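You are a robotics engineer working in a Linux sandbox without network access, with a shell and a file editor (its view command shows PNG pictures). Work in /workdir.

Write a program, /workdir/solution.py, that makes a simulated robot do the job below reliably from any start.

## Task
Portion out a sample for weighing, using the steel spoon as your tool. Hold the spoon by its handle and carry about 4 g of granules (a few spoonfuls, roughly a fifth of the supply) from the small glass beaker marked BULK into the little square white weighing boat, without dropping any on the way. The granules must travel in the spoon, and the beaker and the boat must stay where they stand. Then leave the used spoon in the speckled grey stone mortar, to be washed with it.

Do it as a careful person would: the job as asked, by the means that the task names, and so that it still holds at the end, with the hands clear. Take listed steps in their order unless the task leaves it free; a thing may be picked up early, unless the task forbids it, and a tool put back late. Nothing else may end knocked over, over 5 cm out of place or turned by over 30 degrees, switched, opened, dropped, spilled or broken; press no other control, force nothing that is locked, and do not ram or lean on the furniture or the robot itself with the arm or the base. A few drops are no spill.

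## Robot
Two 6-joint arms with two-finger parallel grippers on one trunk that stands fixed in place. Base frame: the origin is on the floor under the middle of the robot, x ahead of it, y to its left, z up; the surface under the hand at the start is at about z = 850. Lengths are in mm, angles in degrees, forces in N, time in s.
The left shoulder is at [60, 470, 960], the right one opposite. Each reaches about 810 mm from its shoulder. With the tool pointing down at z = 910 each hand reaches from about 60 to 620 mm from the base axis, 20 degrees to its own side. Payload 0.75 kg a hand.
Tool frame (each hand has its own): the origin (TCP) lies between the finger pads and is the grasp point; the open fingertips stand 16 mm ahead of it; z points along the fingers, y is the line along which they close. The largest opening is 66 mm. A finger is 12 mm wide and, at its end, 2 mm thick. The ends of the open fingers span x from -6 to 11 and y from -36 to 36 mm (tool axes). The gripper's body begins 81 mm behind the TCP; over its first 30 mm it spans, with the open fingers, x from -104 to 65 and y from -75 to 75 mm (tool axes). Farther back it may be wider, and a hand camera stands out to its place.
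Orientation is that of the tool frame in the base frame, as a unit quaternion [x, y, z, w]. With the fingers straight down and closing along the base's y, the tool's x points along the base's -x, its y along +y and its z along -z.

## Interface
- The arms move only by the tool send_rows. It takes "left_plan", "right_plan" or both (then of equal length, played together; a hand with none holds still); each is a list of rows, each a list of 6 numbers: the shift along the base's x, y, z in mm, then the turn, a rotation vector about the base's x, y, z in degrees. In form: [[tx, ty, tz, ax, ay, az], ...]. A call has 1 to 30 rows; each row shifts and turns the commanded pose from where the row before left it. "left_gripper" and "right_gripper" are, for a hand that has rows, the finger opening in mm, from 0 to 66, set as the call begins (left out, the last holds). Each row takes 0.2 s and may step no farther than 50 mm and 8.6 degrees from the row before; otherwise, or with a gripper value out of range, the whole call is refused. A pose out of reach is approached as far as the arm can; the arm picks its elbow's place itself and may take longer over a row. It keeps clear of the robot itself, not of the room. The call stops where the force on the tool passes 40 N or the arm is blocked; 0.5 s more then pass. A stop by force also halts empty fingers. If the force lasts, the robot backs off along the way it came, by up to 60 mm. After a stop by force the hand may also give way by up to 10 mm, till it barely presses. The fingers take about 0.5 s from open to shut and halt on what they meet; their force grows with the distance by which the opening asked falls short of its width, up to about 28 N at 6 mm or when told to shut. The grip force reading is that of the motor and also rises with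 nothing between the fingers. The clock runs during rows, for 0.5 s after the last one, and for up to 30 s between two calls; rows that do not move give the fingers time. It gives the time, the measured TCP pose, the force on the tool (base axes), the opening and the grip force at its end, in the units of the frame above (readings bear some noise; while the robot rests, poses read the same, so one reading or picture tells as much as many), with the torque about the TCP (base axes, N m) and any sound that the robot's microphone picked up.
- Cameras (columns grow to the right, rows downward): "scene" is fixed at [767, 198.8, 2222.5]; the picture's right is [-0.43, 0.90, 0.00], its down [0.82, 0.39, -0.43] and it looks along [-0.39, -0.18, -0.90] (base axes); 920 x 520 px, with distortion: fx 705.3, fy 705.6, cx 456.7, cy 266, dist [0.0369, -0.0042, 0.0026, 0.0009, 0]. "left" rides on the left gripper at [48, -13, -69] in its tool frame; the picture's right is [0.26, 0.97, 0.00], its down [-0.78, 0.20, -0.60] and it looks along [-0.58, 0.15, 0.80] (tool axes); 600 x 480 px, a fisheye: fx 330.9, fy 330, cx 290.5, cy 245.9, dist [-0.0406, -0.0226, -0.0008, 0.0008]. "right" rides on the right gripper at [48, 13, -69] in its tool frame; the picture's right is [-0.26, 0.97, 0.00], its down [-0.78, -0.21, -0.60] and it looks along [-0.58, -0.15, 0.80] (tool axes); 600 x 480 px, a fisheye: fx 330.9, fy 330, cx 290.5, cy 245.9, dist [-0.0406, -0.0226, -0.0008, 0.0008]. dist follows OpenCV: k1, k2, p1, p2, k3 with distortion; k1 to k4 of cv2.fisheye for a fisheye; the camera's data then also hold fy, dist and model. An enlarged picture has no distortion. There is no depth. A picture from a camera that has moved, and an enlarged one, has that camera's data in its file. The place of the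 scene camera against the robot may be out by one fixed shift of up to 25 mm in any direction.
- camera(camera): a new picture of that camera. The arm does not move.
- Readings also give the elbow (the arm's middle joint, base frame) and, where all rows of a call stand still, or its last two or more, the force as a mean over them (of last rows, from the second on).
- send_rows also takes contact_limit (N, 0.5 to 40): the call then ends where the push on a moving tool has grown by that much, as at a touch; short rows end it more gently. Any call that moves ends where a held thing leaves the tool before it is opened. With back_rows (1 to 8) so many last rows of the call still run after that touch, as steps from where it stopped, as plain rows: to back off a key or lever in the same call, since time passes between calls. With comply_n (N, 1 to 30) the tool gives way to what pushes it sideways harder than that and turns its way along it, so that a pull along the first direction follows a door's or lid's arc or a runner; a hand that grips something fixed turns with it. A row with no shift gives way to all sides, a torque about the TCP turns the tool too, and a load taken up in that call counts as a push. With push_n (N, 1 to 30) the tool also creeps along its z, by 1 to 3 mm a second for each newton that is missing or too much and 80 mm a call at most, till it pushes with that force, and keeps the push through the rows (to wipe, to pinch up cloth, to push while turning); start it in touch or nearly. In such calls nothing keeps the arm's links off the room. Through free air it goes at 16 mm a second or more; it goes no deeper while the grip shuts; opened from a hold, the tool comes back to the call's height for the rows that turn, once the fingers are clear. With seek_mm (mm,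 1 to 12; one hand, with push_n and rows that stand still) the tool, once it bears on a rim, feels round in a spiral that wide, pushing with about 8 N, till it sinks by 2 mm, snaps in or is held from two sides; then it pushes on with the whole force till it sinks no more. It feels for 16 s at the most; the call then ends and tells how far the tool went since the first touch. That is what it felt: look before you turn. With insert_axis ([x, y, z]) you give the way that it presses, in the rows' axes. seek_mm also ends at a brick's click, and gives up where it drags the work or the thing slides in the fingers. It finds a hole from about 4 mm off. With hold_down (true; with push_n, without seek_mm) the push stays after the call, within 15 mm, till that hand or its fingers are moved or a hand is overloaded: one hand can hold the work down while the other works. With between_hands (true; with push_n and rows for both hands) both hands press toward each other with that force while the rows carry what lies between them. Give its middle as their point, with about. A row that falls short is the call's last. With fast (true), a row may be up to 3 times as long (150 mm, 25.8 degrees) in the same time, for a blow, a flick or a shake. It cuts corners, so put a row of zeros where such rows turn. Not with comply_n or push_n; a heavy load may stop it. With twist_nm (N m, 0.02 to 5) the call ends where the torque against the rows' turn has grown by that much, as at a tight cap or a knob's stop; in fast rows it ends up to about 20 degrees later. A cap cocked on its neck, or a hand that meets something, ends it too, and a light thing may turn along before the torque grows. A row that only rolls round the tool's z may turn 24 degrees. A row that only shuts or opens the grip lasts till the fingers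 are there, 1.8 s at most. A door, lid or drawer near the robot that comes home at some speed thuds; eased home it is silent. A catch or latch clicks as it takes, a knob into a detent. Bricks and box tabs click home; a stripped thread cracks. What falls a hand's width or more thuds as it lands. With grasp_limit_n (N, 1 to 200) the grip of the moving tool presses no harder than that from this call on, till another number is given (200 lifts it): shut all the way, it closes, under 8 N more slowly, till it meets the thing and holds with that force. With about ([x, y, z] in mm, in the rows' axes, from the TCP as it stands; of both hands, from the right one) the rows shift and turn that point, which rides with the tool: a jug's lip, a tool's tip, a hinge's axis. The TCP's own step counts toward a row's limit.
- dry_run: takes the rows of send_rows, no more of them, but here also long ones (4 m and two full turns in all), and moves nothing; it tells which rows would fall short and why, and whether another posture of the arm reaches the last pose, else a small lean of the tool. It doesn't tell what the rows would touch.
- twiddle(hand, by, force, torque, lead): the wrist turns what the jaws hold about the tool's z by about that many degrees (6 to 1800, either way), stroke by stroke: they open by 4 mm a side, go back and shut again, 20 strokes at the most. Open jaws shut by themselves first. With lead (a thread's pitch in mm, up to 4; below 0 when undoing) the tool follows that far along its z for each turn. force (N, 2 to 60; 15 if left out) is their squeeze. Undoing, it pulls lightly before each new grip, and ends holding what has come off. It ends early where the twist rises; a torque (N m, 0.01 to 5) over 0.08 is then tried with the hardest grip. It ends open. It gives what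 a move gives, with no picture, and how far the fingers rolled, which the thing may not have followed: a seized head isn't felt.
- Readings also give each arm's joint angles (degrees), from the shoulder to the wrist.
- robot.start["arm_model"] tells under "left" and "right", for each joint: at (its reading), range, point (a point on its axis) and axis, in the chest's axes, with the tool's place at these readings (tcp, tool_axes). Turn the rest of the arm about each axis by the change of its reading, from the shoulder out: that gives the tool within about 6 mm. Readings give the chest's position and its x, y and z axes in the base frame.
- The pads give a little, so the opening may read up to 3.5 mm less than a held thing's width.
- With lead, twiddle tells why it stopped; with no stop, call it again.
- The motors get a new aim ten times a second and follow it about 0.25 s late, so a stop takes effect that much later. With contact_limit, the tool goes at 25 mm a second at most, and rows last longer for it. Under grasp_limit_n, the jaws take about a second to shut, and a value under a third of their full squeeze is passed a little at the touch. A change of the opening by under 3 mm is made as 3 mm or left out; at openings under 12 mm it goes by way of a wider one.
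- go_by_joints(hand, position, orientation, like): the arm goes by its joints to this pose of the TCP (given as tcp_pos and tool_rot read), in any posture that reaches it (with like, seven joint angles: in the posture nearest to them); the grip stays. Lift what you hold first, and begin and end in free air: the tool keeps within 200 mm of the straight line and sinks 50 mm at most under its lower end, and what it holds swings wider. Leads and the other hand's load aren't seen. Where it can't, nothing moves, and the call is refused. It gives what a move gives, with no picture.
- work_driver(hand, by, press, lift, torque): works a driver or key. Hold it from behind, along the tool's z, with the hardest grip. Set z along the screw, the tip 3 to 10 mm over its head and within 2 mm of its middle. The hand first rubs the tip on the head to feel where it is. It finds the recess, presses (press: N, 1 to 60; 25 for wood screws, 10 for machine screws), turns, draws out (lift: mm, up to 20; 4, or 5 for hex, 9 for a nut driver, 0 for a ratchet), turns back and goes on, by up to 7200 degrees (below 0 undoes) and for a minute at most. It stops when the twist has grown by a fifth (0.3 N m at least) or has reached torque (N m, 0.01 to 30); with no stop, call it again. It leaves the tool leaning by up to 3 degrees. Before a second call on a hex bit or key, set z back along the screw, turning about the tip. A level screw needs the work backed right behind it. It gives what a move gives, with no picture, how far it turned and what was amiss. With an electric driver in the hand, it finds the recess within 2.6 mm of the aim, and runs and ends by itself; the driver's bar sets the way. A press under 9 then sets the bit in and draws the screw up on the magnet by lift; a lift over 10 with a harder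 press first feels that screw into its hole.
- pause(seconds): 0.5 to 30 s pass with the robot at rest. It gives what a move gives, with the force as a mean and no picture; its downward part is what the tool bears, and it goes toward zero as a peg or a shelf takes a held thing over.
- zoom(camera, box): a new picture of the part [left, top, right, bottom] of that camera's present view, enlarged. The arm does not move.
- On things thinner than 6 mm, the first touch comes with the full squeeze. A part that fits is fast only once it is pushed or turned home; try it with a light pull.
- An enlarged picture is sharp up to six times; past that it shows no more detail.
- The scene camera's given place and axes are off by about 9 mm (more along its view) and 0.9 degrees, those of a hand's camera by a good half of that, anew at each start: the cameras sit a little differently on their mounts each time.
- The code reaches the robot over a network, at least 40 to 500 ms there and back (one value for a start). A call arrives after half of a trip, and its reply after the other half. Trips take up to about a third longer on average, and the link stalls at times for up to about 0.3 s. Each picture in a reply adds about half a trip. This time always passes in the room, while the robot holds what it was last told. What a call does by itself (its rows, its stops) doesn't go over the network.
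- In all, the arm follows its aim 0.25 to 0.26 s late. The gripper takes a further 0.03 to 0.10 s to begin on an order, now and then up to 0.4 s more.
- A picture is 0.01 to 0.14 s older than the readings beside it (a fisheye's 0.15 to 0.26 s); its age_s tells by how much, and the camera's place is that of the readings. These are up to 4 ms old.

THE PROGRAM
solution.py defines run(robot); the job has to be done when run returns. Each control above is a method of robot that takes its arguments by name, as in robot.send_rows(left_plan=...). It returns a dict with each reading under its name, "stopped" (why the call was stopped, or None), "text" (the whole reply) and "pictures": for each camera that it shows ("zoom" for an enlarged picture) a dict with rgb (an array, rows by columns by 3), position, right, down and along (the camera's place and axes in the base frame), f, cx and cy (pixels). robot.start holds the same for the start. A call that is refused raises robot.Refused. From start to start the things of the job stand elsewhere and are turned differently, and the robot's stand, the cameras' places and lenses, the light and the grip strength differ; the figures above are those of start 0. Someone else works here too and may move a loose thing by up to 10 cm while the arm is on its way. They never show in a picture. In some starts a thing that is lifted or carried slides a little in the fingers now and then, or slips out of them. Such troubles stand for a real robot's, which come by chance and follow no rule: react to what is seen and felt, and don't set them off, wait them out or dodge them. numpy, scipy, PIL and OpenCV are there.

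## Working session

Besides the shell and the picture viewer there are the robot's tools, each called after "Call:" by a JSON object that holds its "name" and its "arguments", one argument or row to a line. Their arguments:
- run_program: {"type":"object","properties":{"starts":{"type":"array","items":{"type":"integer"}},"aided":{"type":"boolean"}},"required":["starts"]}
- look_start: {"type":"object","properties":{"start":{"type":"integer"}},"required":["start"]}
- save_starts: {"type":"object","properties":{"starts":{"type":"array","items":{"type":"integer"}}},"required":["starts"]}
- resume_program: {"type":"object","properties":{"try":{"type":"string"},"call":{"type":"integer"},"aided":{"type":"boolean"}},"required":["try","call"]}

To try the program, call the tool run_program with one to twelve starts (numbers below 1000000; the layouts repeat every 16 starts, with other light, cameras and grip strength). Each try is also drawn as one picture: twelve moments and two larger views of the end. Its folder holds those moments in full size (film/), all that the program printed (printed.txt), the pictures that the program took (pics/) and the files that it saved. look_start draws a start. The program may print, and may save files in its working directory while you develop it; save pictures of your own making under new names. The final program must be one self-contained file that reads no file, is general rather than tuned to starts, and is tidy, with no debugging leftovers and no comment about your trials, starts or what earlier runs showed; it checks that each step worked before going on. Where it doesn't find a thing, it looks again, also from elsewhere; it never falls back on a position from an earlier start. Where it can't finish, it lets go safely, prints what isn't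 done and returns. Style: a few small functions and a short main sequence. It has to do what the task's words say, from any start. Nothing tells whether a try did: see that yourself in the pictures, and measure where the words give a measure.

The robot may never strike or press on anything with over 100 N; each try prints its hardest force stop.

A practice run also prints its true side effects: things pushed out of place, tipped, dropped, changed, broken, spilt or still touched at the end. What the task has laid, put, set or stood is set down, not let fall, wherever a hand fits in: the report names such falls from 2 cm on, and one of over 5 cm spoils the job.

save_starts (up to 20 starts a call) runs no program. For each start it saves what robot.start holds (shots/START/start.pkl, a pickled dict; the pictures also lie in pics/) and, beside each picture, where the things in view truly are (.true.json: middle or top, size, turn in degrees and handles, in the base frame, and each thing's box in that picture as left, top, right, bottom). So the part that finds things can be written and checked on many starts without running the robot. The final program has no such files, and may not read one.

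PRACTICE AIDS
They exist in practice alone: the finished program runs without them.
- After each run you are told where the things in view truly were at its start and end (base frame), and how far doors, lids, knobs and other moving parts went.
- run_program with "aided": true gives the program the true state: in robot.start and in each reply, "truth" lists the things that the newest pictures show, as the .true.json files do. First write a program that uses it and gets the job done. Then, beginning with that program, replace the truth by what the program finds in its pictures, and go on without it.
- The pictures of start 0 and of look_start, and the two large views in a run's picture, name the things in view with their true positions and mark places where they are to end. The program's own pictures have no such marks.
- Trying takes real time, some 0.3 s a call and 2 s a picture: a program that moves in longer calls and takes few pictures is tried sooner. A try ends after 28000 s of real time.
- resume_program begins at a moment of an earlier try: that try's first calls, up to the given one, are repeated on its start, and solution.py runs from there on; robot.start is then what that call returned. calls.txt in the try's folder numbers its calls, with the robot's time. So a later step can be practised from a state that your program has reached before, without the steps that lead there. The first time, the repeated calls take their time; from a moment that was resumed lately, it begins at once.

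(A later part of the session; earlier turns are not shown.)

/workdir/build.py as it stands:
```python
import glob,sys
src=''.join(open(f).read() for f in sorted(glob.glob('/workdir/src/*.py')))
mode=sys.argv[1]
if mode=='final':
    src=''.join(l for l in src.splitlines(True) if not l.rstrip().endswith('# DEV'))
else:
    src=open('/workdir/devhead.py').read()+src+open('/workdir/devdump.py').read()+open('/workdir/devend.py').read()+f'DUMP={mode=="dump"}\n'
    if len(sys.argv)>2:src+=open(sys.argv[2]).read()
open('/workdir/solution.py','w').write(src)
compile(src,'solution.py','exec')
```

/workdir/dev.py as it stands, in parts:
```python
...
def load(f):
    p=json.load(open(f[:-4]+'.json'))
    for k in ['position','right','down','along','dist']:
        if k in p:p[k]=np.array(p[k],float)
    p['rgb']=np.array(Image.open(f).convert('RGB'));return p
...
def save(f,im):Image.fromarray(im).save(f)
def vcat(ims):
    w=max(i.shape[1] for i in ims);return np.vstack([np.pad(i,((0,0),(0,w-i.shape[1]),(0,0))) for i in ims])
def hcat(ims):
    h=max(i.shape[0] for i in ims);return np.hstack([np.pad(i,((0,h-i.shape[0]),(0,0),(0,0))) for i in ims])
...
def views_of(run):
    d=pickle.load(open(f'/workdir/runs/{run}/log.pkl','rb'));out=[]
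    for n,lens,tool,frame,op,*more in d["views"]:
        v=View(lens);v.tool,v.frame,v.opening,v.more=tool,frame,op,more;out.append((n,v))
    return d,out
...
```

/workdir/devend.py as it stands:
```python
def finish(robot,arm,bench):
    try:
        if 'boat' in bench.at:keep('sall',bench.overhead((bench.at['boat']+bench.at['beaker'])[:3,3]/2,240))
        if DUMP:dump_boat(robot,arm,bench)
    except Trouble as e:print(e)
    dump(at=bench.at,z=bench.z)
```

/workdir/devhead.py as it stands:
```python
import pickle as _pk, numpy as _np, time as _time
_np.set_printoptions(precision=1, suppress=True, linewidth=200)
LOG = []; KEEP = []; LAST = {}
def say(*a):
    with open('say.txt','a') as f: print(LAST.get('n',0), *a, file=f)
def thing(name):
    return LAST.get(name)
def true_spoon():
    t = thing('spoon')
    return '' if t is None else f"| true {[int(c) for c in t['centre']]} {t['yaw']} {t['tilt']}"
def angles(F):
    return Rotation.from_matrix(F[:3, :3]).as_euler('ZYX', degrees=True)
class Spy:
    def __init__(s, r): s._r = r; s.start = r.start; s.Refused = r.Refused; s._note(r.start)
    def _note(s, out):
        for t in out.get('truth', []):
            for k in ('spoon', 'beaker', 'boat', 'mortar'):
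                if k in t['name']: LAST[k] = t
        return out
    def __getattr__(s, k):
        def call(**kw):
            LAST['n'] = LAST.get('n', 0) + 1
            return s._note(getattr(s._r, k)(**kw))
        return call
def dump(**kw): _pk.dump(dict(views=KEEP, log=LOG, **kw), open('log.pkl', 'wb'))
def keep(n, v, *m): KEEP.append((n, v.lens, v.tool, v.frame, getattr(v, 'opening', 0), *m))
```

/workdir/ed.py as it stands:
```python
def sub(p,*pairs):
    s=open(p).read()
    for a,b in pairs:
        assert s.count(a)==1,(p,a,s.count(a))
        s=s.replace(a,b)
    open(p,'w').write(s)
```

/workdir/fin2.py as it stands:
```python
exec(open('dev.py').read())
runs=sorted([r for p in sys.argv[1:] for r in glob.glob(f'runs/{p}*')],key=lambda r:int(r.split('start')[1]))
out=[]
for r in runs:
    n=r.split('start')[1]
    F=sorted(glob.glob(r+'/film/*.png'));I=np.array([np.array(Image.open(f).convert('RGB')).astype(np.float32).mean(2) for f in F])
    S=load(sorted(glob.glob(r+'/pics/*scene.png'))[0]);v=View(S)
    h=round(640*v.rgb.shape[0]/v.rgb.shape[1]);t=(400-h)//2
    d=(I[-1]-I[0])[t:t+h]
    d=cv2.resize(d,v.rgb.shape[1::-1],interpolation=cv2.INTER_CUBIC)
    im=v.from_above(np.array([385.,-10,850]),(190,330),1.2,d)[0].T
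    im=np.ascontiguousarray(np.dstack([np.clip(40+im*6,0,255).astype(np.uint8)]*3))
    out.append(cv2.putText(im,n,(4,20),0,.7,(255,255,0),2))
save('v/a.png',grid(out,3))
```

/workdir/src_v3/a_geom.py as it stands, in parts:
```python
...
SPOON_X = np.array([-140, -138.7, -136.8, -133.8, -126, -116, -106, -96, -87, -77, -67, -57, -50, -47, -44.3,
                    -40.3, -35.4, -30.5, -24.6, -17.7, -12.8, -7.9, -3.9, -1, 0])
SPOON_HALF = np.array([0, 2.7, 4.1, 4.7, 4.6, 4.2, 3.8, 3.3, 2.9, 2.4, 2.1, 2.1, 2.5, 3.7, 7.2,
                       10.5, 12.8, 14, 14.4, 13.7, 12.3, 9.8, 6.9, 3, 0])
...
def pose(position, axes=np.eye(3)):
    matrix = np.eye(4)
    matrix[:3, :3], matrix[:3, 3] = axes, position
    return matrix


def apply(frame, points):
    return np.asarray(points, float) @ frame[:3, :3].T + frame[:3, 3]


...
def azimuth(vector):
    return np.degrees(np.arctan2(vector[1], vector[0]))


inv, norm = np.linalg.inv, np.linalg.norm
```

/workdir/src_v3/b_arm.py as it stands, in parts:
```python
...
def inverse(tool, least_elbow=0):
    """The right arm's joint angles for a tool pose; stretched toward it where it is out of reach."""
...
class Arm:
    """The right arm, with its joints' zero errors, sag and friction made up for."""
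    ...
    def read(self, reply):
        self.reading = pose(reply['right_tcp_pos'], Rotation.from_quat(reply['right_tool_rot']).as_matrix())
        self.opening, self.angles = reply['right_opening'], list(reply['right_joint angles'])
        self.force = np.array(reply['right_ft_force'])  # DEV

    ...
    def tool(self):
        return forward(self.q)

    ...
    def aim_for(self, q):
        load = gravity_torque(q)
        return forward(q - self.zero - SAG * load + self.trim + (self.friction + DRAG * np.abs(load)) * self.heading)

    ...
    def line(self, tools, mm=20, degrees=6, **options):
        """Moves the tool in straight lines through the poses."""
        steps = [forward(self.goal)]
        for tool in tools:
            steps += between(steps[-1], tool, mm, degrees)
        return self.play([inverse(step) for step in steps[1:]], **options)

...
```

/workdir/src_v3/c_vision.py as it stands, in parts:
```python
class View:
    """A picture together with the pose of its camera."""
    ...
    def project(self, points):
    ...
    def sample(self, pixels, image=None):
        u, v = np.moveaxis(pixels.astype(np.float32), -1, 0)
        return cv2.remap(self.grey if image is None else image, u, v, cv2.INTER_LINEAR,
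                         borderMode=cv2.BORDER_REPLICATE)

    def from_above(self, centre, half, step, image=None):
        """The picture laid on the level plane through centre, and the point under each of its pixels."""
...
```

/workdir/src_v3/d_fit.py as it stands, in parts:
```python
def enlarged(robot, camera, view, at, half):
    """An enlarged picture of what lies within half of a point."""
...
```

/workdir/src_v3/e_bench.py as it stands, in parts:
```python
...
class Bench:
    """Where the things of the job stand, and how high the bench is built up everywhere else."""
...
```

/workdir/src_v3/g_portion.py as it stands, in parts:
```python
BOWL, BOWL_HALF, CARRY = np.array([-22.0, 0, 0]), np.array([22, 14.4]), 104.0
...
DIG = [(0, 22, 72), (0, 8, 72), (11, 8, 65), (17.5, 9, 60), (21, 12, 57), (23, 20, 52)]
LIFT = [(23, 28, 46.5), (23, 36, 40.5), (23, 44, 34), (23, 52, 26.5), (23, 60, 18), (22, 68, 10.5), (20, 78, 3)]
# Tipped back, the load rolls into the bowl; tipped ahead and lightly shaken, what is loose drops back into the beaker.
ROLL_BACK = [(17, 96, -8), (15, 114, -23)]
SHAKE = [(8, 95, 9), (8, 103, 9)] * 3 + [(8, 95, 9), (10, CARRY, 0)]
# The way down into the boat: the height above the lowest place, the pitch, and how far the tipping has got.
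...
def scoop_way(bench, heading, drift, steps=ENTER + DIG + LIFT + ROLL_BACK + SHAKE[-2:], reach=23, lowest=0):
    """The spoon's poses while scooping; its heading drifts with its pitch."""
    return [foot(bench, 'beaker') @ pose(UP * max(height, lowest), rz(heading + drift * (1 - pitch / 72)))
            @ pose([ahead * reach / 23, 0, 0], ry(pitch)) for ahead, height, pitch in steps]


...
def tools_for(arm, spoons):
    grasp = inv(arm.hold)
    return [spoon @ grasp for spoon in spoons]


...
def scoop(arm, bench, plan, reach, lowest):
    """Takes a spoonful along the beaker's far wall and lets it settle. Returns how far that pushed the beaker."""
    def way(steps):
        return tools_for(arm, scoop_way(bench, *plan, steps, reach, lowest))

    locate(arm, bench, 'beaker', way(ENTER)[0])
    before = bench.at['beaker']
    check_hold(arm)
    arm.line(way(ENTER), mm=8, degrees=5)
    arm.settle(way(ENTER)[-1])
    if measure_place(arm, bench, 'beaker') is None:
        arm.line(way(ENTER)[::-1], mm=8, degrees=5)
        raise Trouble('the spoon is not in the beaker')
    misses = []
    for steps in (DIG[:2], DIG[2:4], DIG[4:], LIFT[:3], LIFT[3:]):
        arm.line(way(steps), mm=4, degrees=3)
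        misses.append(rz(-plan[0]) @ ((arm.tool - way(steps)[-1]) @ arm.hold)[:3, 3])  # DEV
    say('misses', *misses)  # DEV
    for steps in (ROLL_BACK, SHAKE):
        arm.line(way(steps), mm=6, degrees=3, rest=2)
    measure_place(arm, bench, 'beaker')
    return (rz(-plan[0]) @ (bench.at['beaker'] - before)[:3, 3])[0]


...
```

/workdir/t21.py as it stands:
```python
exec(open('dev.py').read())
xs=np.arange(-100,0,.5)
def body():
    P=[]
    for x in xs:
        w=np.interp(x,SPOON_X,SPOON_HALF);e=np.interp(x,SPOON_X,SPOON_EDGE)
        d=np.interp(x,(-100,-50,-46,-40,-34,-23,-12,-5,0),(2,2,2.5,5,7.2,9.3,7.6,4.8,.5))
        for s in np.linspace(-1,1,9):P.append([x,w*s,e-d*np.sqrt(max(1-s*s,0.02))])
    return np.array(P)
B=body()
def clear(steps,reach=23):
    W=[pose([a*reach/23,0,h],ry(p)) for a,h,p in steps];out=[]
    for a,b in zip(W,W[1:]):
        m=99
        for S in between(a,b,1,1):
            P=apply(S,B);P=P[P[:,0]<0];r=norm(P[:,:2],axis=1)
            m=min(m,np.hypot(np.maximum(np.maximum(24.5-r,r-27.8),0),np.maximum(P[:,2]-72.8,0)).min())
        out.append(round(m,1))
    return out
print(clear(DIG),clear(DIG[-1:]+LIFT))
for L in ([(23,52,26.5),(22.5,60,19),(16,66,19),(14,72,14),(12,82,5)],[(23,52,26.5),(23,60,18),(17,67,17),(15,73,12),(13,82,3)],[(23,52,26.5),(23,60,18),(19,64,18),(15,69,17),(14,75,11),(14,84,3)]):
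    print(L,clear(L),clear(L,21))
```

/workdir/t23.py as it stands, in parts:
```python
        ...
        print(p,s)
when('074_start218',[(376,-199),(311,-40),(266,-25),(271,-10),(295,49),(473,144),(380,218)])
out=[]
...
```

Call:
{"name": "resume_program", "arguments": {
  "try": "073_start218",
  "call": 150,
  "aided": true
}}

```text
start 218: the program ran to its end; ended at 316 s after 3 calls; force stops 0; side effects: scoop is still touched; picture: runs/076_start218/film.png
truly, at the start (base frame, mm): sampling spoon middle [373.0, -271.0, 857.0], turned 117.0 degrees; beaker middle [320.0, -94.0, 886.0], turned 47.0 degrees; weighing boat middle [420.0, -50.0, 858.0], turned -59.0 degrees; mortar middle [440.0, 225.0, 895.0], turned -55.0 degrees
truly, at the end (base frame, mm): sampling spoon middle [321.0, -139.0, 933.0], turned 95.0 degrees; beaker middle [317.0, -89.0, 886.0], turned 45.0 degrees; weighing boat middle [420.0, -50.0, 858.0], turned -59.0 degrees; mortar middle [440.0, 225.0, 895.0], turned -55.0 degrees; bench towel middle [371.0, 748.0, 851.0], its own corners [[250.0, 899.0, 852.0], [258.0, 601.0, 852.0], [482.0, 602.0, 851.0], [473.0, 899.0, 851.0]], 100% lying open; granulate jar cap middle [548.0, -450.0, 927.0], turned -96.0 degrees; granulate jar middle [548.0, -450.0, 891.0], turned -96.0 degrees; blister pouch middle [578.0, 570.0, 854.0], turned -96.0 degrees; blister pouch middle [578.0, 680.0, 854.0], turned -91.0 degrees; test sieve middle [728.0, -173.0, 867.0], turned -90.0 degrees; test sieve middle [728.0, -43.0, 867.0], turned -90.0 degrees; test sieve middle [728.0, -303.0, 867.0], turned -90.0 degrees; blister pouch middle [578.0, 790.0, 854.0], turned -86.0 degrees
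```

Call:
{"name": "resume_program", "arguments": {
  "try": "073_start218",
  "call": 151,
  "aided": true
}}

```text
start 218: the program ran to its end; ended at 322 s after 3 calls; force stops 0; side effects: scoop is still touched; picture: runs/077_start218/film.png
truly, at the start (base frame, mm): sampling spoon middle [373.0, -271.0, 857.0], turned 117.0 degrees; beaker middle [320.0, -94.0, 886.0], turned 47.0 degrees; weighing boat middle [420.0, -50.0, 858.0], turned -59.0 degrees; mortar middle [440.0, 225.0, 895.0], turned -55.0 degrees
truly, at the end (base frame, mm): sampling spoon middle [328.0, -149.0, 951.0], turned 102.0 degrees; beaker middle [317.0, -89.0, 886.0], turned 45.0 degrees; weighing boat middle [420.0, -50.0, 858.0], turned -59.0 degrees; mortar middle [440.0, 225.0, 895.0], turned -55.0 degrees; bench towel middle [371.0, 748.0, 851.0], its own corners [[250.0, 899.0, 852.0], [258.0, 601.0, 852.0], [482.0, 602.0, 851.0], [473.0, 899.0, 851.0]], 100% lying open; granulate jar cap middle [548.0, -450.0, 927.0], turned -96.0 degrees; granulate jar middle [548.0, -450.0, 891.0], turned -96.0 degrees; blister pouch middle [578.0, 570.0, 854.0], turned -96.0 degrees; blister pouch middle [578.0, 680.0, 854.0], turned -91.0 degrees; test sieve middle [728.0, -173.0, 867.0], turned -90.0 degrees; test sieve middle [728.0, -303.0, 867.0], turned -90.0 degrees; test sieve middle [728.0, -43.0, 867.0], turned -90.0 degrees; blister pouch middle [578.0, 790.0, 854.0], turned -86.0 degrees
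```

```bash
cd /workdir && cat > t24.py <<'E'
exec(open('dev.py').read())
top=[];bot=[]
for n in sys.argv[1:]:
    r=glob.glob(f'runs/{n}_*')[0];Z=sorted(glob.glob(r+'/pics/*zoom.png'))[-2:]
    v=View(load(Z[0]));top.append(np.ascontiguousarray(v.from_above(np.array([310.,-40,850]),110,.5,v.rgb)[0].transpose(1,0,2)))
    bot.append(cv2.resize(load(Z[1])['rgb'],(440,440),interpolation=cv2.INTER_AREA))
save('v/a.png',vcat([hcat(top),hcat(bot)]))
E
python t24.py 075 076 077
```

```text
(no output)
```

View /workdir/v/a.png

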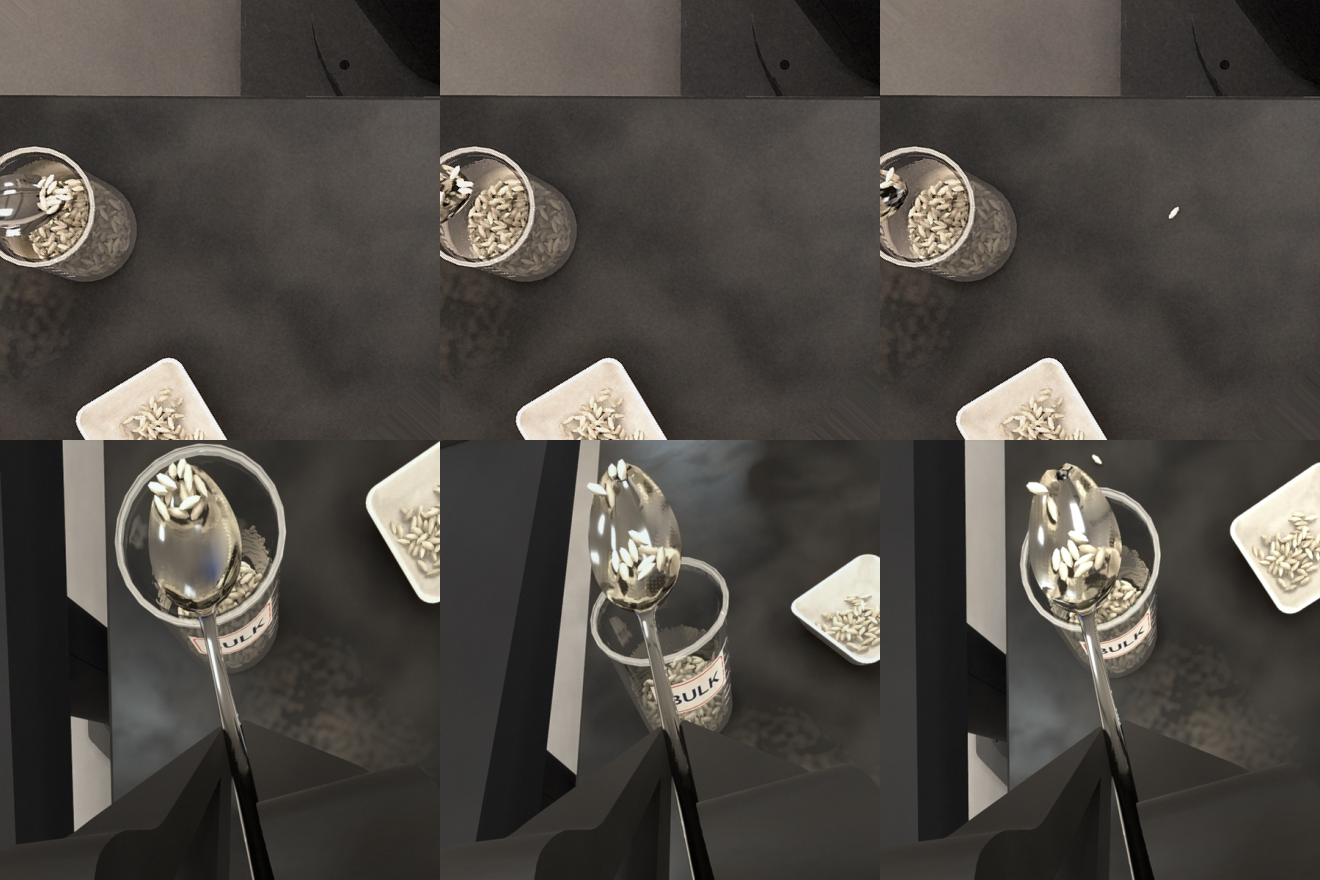

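```bash
cd /workdir && grep -E "calib|plan" runs/074_start218/say.txt; python - <<'E'
exec(open('dev.py').read())
d,V=views_of('074_start218');v=[v for n,v in V if n[:3]=='aft'][3]
print(np.array2string(v.more[0],precision=5,separator=',',max_line_width=400).replace('\n',''))
E
sed -i 's/^print(clear(DIG).*$//; /^for L in/,$d' t21.py; cat >> t21.py <<'E'
f=lambda L,r=23:print([float(c) for c in clear(L,r)])
f(LIFT[-2:]+ROLL_BACK+SHAKE[:3])
for L in ([(23,60,18),(19,64.5,18),(15,69.5,17.5),(14,76,11),(13,85,2),(13,96,-9),(13,108,-23),(6,96,-10),(0,86,2),(0,83,9),(0,89,9),(4,104,0)],):f(L);f(L,21)
E
python t21.py
```

```text
22 calibration 18 [ 0.   0.1  0.2 -4.9 -0.6  0.7] [  6.    1.9 -11.5] [ 330.5 -103.6  921.8] [431.9 -61.9 865.3] 0.3
44 plan (120, -20) (100, -30, 80, -90) [14.8 14.6 17.2] 48 84
135 plan (120, -20) (100, -30, 80, -90) [14.8 14.6 17.2] 46 85
221 plan (120, -20) (100, -30, 80, -90) [14.8 14.6 17.2] 45 89
302 plan (110, 0) (90, 0, 80, -90) [15.9 15.8 16.9] 47 87
[[ 0.81124, 0.01814, 0.58443,77.12343], [-0.00118,-0.99947, 0.03265, 1.01729], [ 0.58471,-0.02718,-0.81079,62.73376], [ 0.     , 0.     , 0.     , 1.     ]]
[2.9, 5.1, 13.7, 18.5, 19.3, 18.5]
[2.9, 2.9, 3.3, 4.4, 7.3, 11.9, 10.2, 4.9, 4.6, 5.5, 11.3]
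[1.6, 1.7, 2.5, 3.8, 6.9, 11.6, 10.2, 4.9, 4.6, 5.5, 11.3]
```

```bash
cd /workdir && cat > exp17.py <<'E'
HOLD=np.array([[ 0.81124, 0.01814, 0.58443,77.12343], [-0.00118,-0.99947, 0.03265, 1.01729], [ 0.58471,-0.02718,-0.81079,62.73376], [0,0,0,1.]])
OLD=[(8, 95, 9), (8, 103, 9)] * 3 + [(8, 95, 9), (10, CARRY, 0)]
NEW=[(7,100,-12),(0,88,0)]+[(0,84,9),(0,91,9)]*3+[(0,84,9),(4,CARRY,0)]
def run(robot):
    class R:pass
    r=R();r.start=dict(robot.start);r.start['pictures']=robot.camera(camera='right')['pictures']
    arm=Arm(r);arm.robot=robot;arm.zero=np.array([0,.1,.2,-4.9,-.6,.7]);arm.hold=HOLD.copy();arm.hold[:3,:3]=Rotation.from_matrix(HOLD[:3,:3]).as_matrix()
    bench=Bench(robot);S=arm.tool@arm.hold;drift=DRIFT
    h=azimuth(S[:3,0])-drift*(1+23/72);bench.at['beaker']=np.eye(4);bench.z=0
    off=S[:3,3]-scoop_way(bench,h,drift,ROLL_BACK)[-1][:3,3];bench.at['beaker']=pose(off);bench.z=off[2]
    print(h,off,angles(S))
    arm.hold=inv(arm.tool)@scoop_way(bench,h,drift,ROLL_BACK)[-1]
    W=lambda s:tools_for(arm,scoop_way(bench,h,drift,s))
    arm.heading=np.sign(arm.q-inverse(W(ROLL_BACK)[0]));arm.goal=arm.q;arm.command=arm.aim_for(arm.q)
    arm.line(W(VAR),mm=6,degrees=3,rest=2)
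    v=View(robot.camera(camera='scene')['pictures']['scene'])
    enlarged(robot,'scene',v,np.array([310.,-40,850]),130)
    robot.zoom(camera='right',box=[130,20,430,320])
E
(cat exp17.py; echo "VAR,DRIFT=OLD,-20") > x.py; python build.py dev x.py
```

```text
(no output)
```

Call:
{"name": "resume_program", "arguments": {
  "try": "073_start218",
  "call": 150,
  "aided": true
}}

```text
start 218: the program ran to its end; ended at 322 s after 5 calls; force stops 0; side effects: scoop is still touched; picture: runs/078_start218/film.png
truly, at the start (base frame, mm): sampling spoon middle [373.0, -271.0, 857.0], turned 117.0 degrees; beaker middle [320.0, -94.0, 886.0], turned 47.0 degrees; weighing boat middle [420.0, -50.0, 858.0], turned -59.0 degrees; mortar middle [440.0, 225.0, 895.0], turned -55.0 degrees
truly, at the end (base frame, mm): sampling spoon middle [329.0, -150.0, 954.0], turned 101.0 degrees; beaker middle [317.0, -89.0, 886.0], turned 45.0 degrees; weighing boat middle [420.0, -50.0, 858.0], turned -59.0 degrees; mortar middle [440.0, 225.0, 895.0], turned -55.0 degrees; bench towel middle [371.0, 748.0, 851.0], its own corners [[250.0, 899.0, 852.0], [258.0, 601.0, 852.0], [482.0, 602.0, 851.0], [473.0, 899.0, 851.0]], 100% lying open; granulate jar cap middle [548.0, -450.0, 927.0], turned -96.0 degrees; granulate jar middle [548.0, -450.0, 891.0], turned -96.0 degrees; blister pouch middle [578.0, 570.0, 854.0], turned -96.0 degrees; blister pouch middle [578.0, 680.0, 854.0], turned -91.0 degrees; test sieve middle [728.0, -173.0, 867.0], turned -90.0 degrees; test sieve middle [728.0, -303.0, 867.0], turned -90.0 degrees; test sieve middle [728.0, -43.0, 867.0], turned -90.0 degrees; blister pouch middle [578.0, 790.0, 854.0],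 turned -86.0 degrees
120.1709431491965 [328.4 -99.4 850. ] [ 93.8 -23.3   0.1]
```

```bash
cd /workdir && (cat exp17.py; echo "VAR,DRIFT=NEW,-20") > x.py; python build.py dev x.py
```

```text
(no output)
```

Call:
{"name": "resume_program", "arguments": {
  "try": "073_start218",
  "call": 150,
  "aided": true
}}

```text
start 218: the program ran to its end; ended at 323 s after 6 calls; force stops 0; side effects: scoop is still touched; picture: runs/079_start218/film.png
truly, at the start (base frame, mm): sampling spoon middle [373.0, -271.0, 857.0], turned 117.0 degrees; beaker middle [320.0, -94.0, 886.0], turned 47.0 degrees; weighing boat middle [420.0, -50.0, 858.0], turned -59.0 degrees; mortar middle [440.0, 225.0, 895.0], turned -55.0 degrees
truly, at the end (base frame, mm): sampling spoon middle [330.0, -156.0, 953.0], turned 102.0 degrees; beaker middle [317.0, -89.0, 886.0], turned 45.0 degrees; weighing boat middle [420.0, -50.0, 858.0], turned -59.0 degrees; mortar middle [440.0, 225.0, 895.0], turned -55.0 degrees; bench towel middle [371.0, 748.0, 851.0], its own corners [[250.0, 899.0, 852.0], [258.0, 601.0, 852.0], [482.0, 602.0, 851.0], [473.0, 899.0, 851.0]], 100% lying open; granulate jar cap middle [548.0, -450.0, 927.0], turned -96.0 degrees; granulate jar middle [548.0, -450.0, 891.0], turned -96.0 degrees; blister pouch middle [578.0, 570.0, 854.0], turned -96.0 degrees; blister pouch middle [578.0, 680.0, 854.0], turned -91.0 degrees; test sieve middle [728.0, -173.0, 867.0], turned -90.0 degrees; test sieve middle [728.0, -303.0, 867.0], turned -90.0 degrees; test sieve middle [728.0, -43.0, 867.0], turned -90.0 degrees; blister pouch middle [578.0, 790.0, 854.0], turned -86.0 degrees
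120.1709431491965 [328.4 -99.4 850. ] [ 93.8 -23.3   0.1]
```

```bash
cd /workdir && python t24.py 077 078 079
```

```text
(no output)
```

View /workdir/v/a.png

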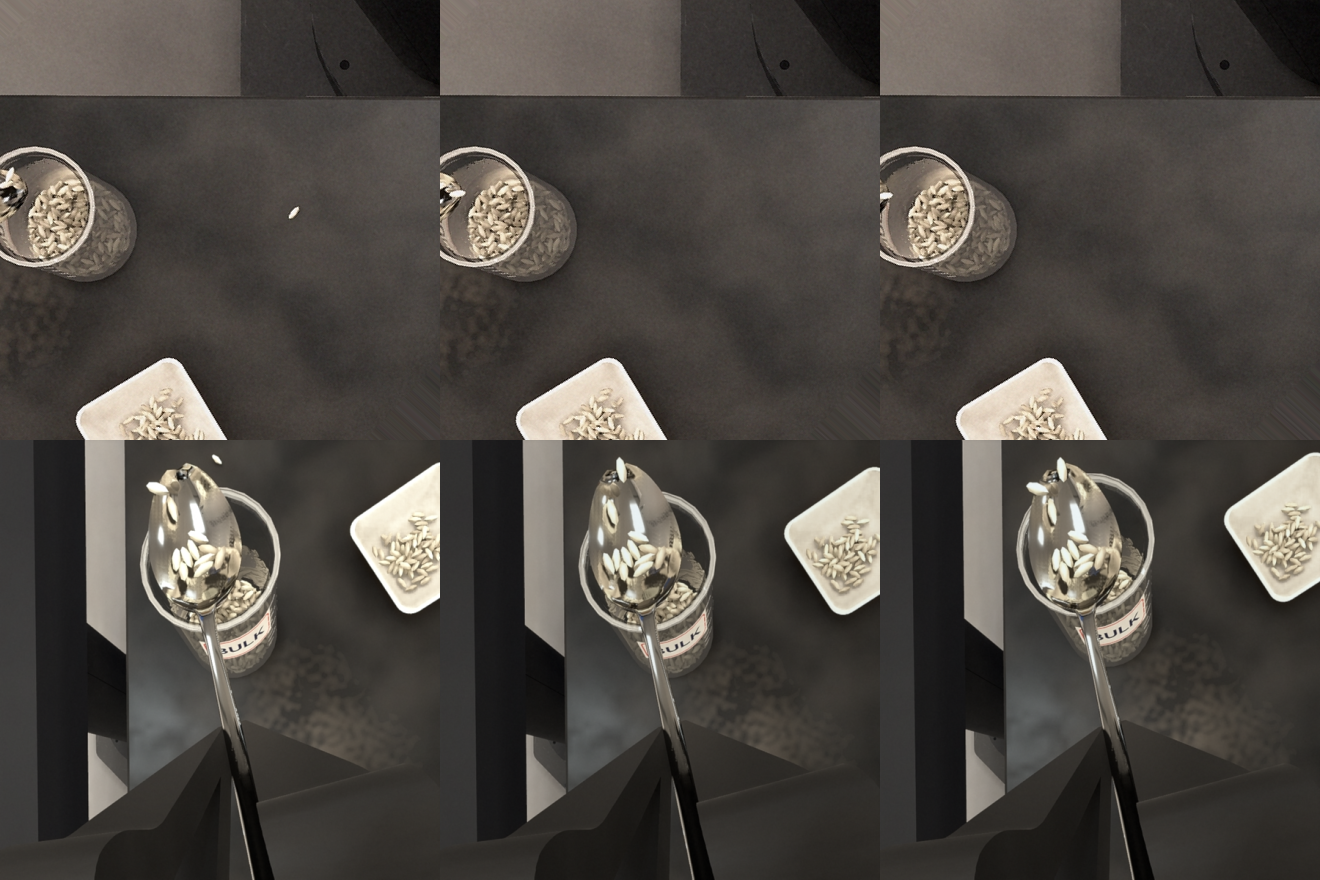

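```bash
cd /workdir && python - <<'E'
exec(open('dev.py').read())
x,y=np.meshgrid(np.arange(-15,15,.3),np.arange(0,-44,-.3));inside=np.abs(x)<np.interp(y,SPOON_X,SPOON_HALF)-1
R={'A':[],'B':[]}
for s in (218,208,130,146,105,211):
    d,V=views_of(f'074_start{s}');row=[]
    for n,v in V:
        if n[:3]=='aft':
            im=v.sample(v.project(apply(v.tool@v.more[0],np.stack([y,-x,0*x-4],-1))))
            g=np.log(im+10);det=np.abs(gaussian_filter(g,1)-gaussian_filter(g,4))
            a=((gaussian_filter(det,4)>.05)&inside).sum()*.09;R[n[-1]].append(a);row.append(f'{a:.0f}{n[-1]}')
    print(s,*row)
print({k:(np.mean(v).round(),np.median(v).round()) for k,v in R.items()})
E
```

```text
218 860A 866B 841A 907B 871B 840A 852B 850A 620A 789B 647A 623B 698B 704A 770B 794A
208 817A 707B 846A 919B 846B 767A 724B 849A 780A 803B 897A 857B 671B 671A 684B 661A
130 887A 860B 837A 839B 811B 820A 853B 860A 805A 776B 736A 683B 692B 738A 801B 674A
146 883A 834B 706A 875B 865B 779A 753B 771A 601A 769B 731A 513B 720B 767A 762B 775A
105 919A 884B 729A 737B 813B 765A 816B 900A 674A 708B 728A 395B 806B 705A 618B 780A
211 896A 815B 886A 885B 896B 775A 838B 899A 737A 813B 738A 673B 707B 651A 684B 746A
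{'A': (np.float64(778.0), np.float64(775.0)), 'B': (np.float64(773.0), np.float64(802.0))}
```

```bash
cd /workdir && python - <<'E'
from ed import sub
sub('src/g_portion.py',
("LIFT = [(23, 28, 46.5), (23, 36, 40.5), (23, 44, 34), (23, 52, 26.5), (23, 60, 18), (22, 68, 10.5), (20, 78, 3)]\n",
 "LIFT = [(23, 28, 46.5), (23, 36, 40.5), (23, 44, 34), (23, 52, 26.5), (23, 60, 18),\n"
 "        (19, 64.5, 18), (15, 70, 17), (14, 77, 10), (14, 86, 2)]\n"),
("ROLL_BACK = [(17, 96, -8), (15, 114, -23)]","ROLL_BACK = [(14, 98, -9), (14, 113, -23)]"),
("SHAKE = [(8, 95, 9), (8, 103, 9)] * 3 + [(8, 95, 9), (10, CARRY, 0)]",
 "SHAKE = [(8, 101, -12), (2, 91, 0)] + [(2, 87, 9), (2, 95, 9)] * 3 + [(2, 87, 9), (10, CARRY, 0)]"),
("LIFT[:3], LIFT[3:]):","LIFT[:3], LIFT[3:7], LIFT[7:]):"))
E
sed -i '/^f(LIFT/,$d' t21.py; cat >> t21.py <<'E'
f(LIFT+ROLL_BACK+SHAKE);f(LIFT+ROLL_BACK+SHAKE,21)
E
python t21.py; python build.py final; awk 'length>120' solution.py | wc -l; grep -cE "DEV|say\(|keep\(" solution.py
sed -i 's/I\[-1\]-I\[0\]/I[-1]-np.median(I[:5],0)/; s/clip(40+im\*6/clip(70+(im-np.median(im))*5/' fin2.py; cat fin2.py | grep -n "median"
```

```text
[3.2, 3.4, 3.4, 2.9, 2.9, 2.9, 3.4, 4.9, 8.7, 14.3, 14.1, 9.4, 8.9, 9.8, 8.9, 9.8, 8.9, 9.8, 8.9, 9.7]
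[2.1, 2.4, 2.4, 1.7, 1.6, 1.7, 2.6, 4.2, 8.2, 13.9, 14.1, 9.4, 8.9, 9.7, 8.9, 9.7, 8.9, 9.7, 8.9, 9.7]
0
0
9:    d=(I[-1]-np.median(I[:5],0))[t:t+h]
12:    im=np.ascontiguousarray(np.dstack([np.clip(70+(im-np.median(im))*5,0,255).astype(np.uint8)]*3))
```

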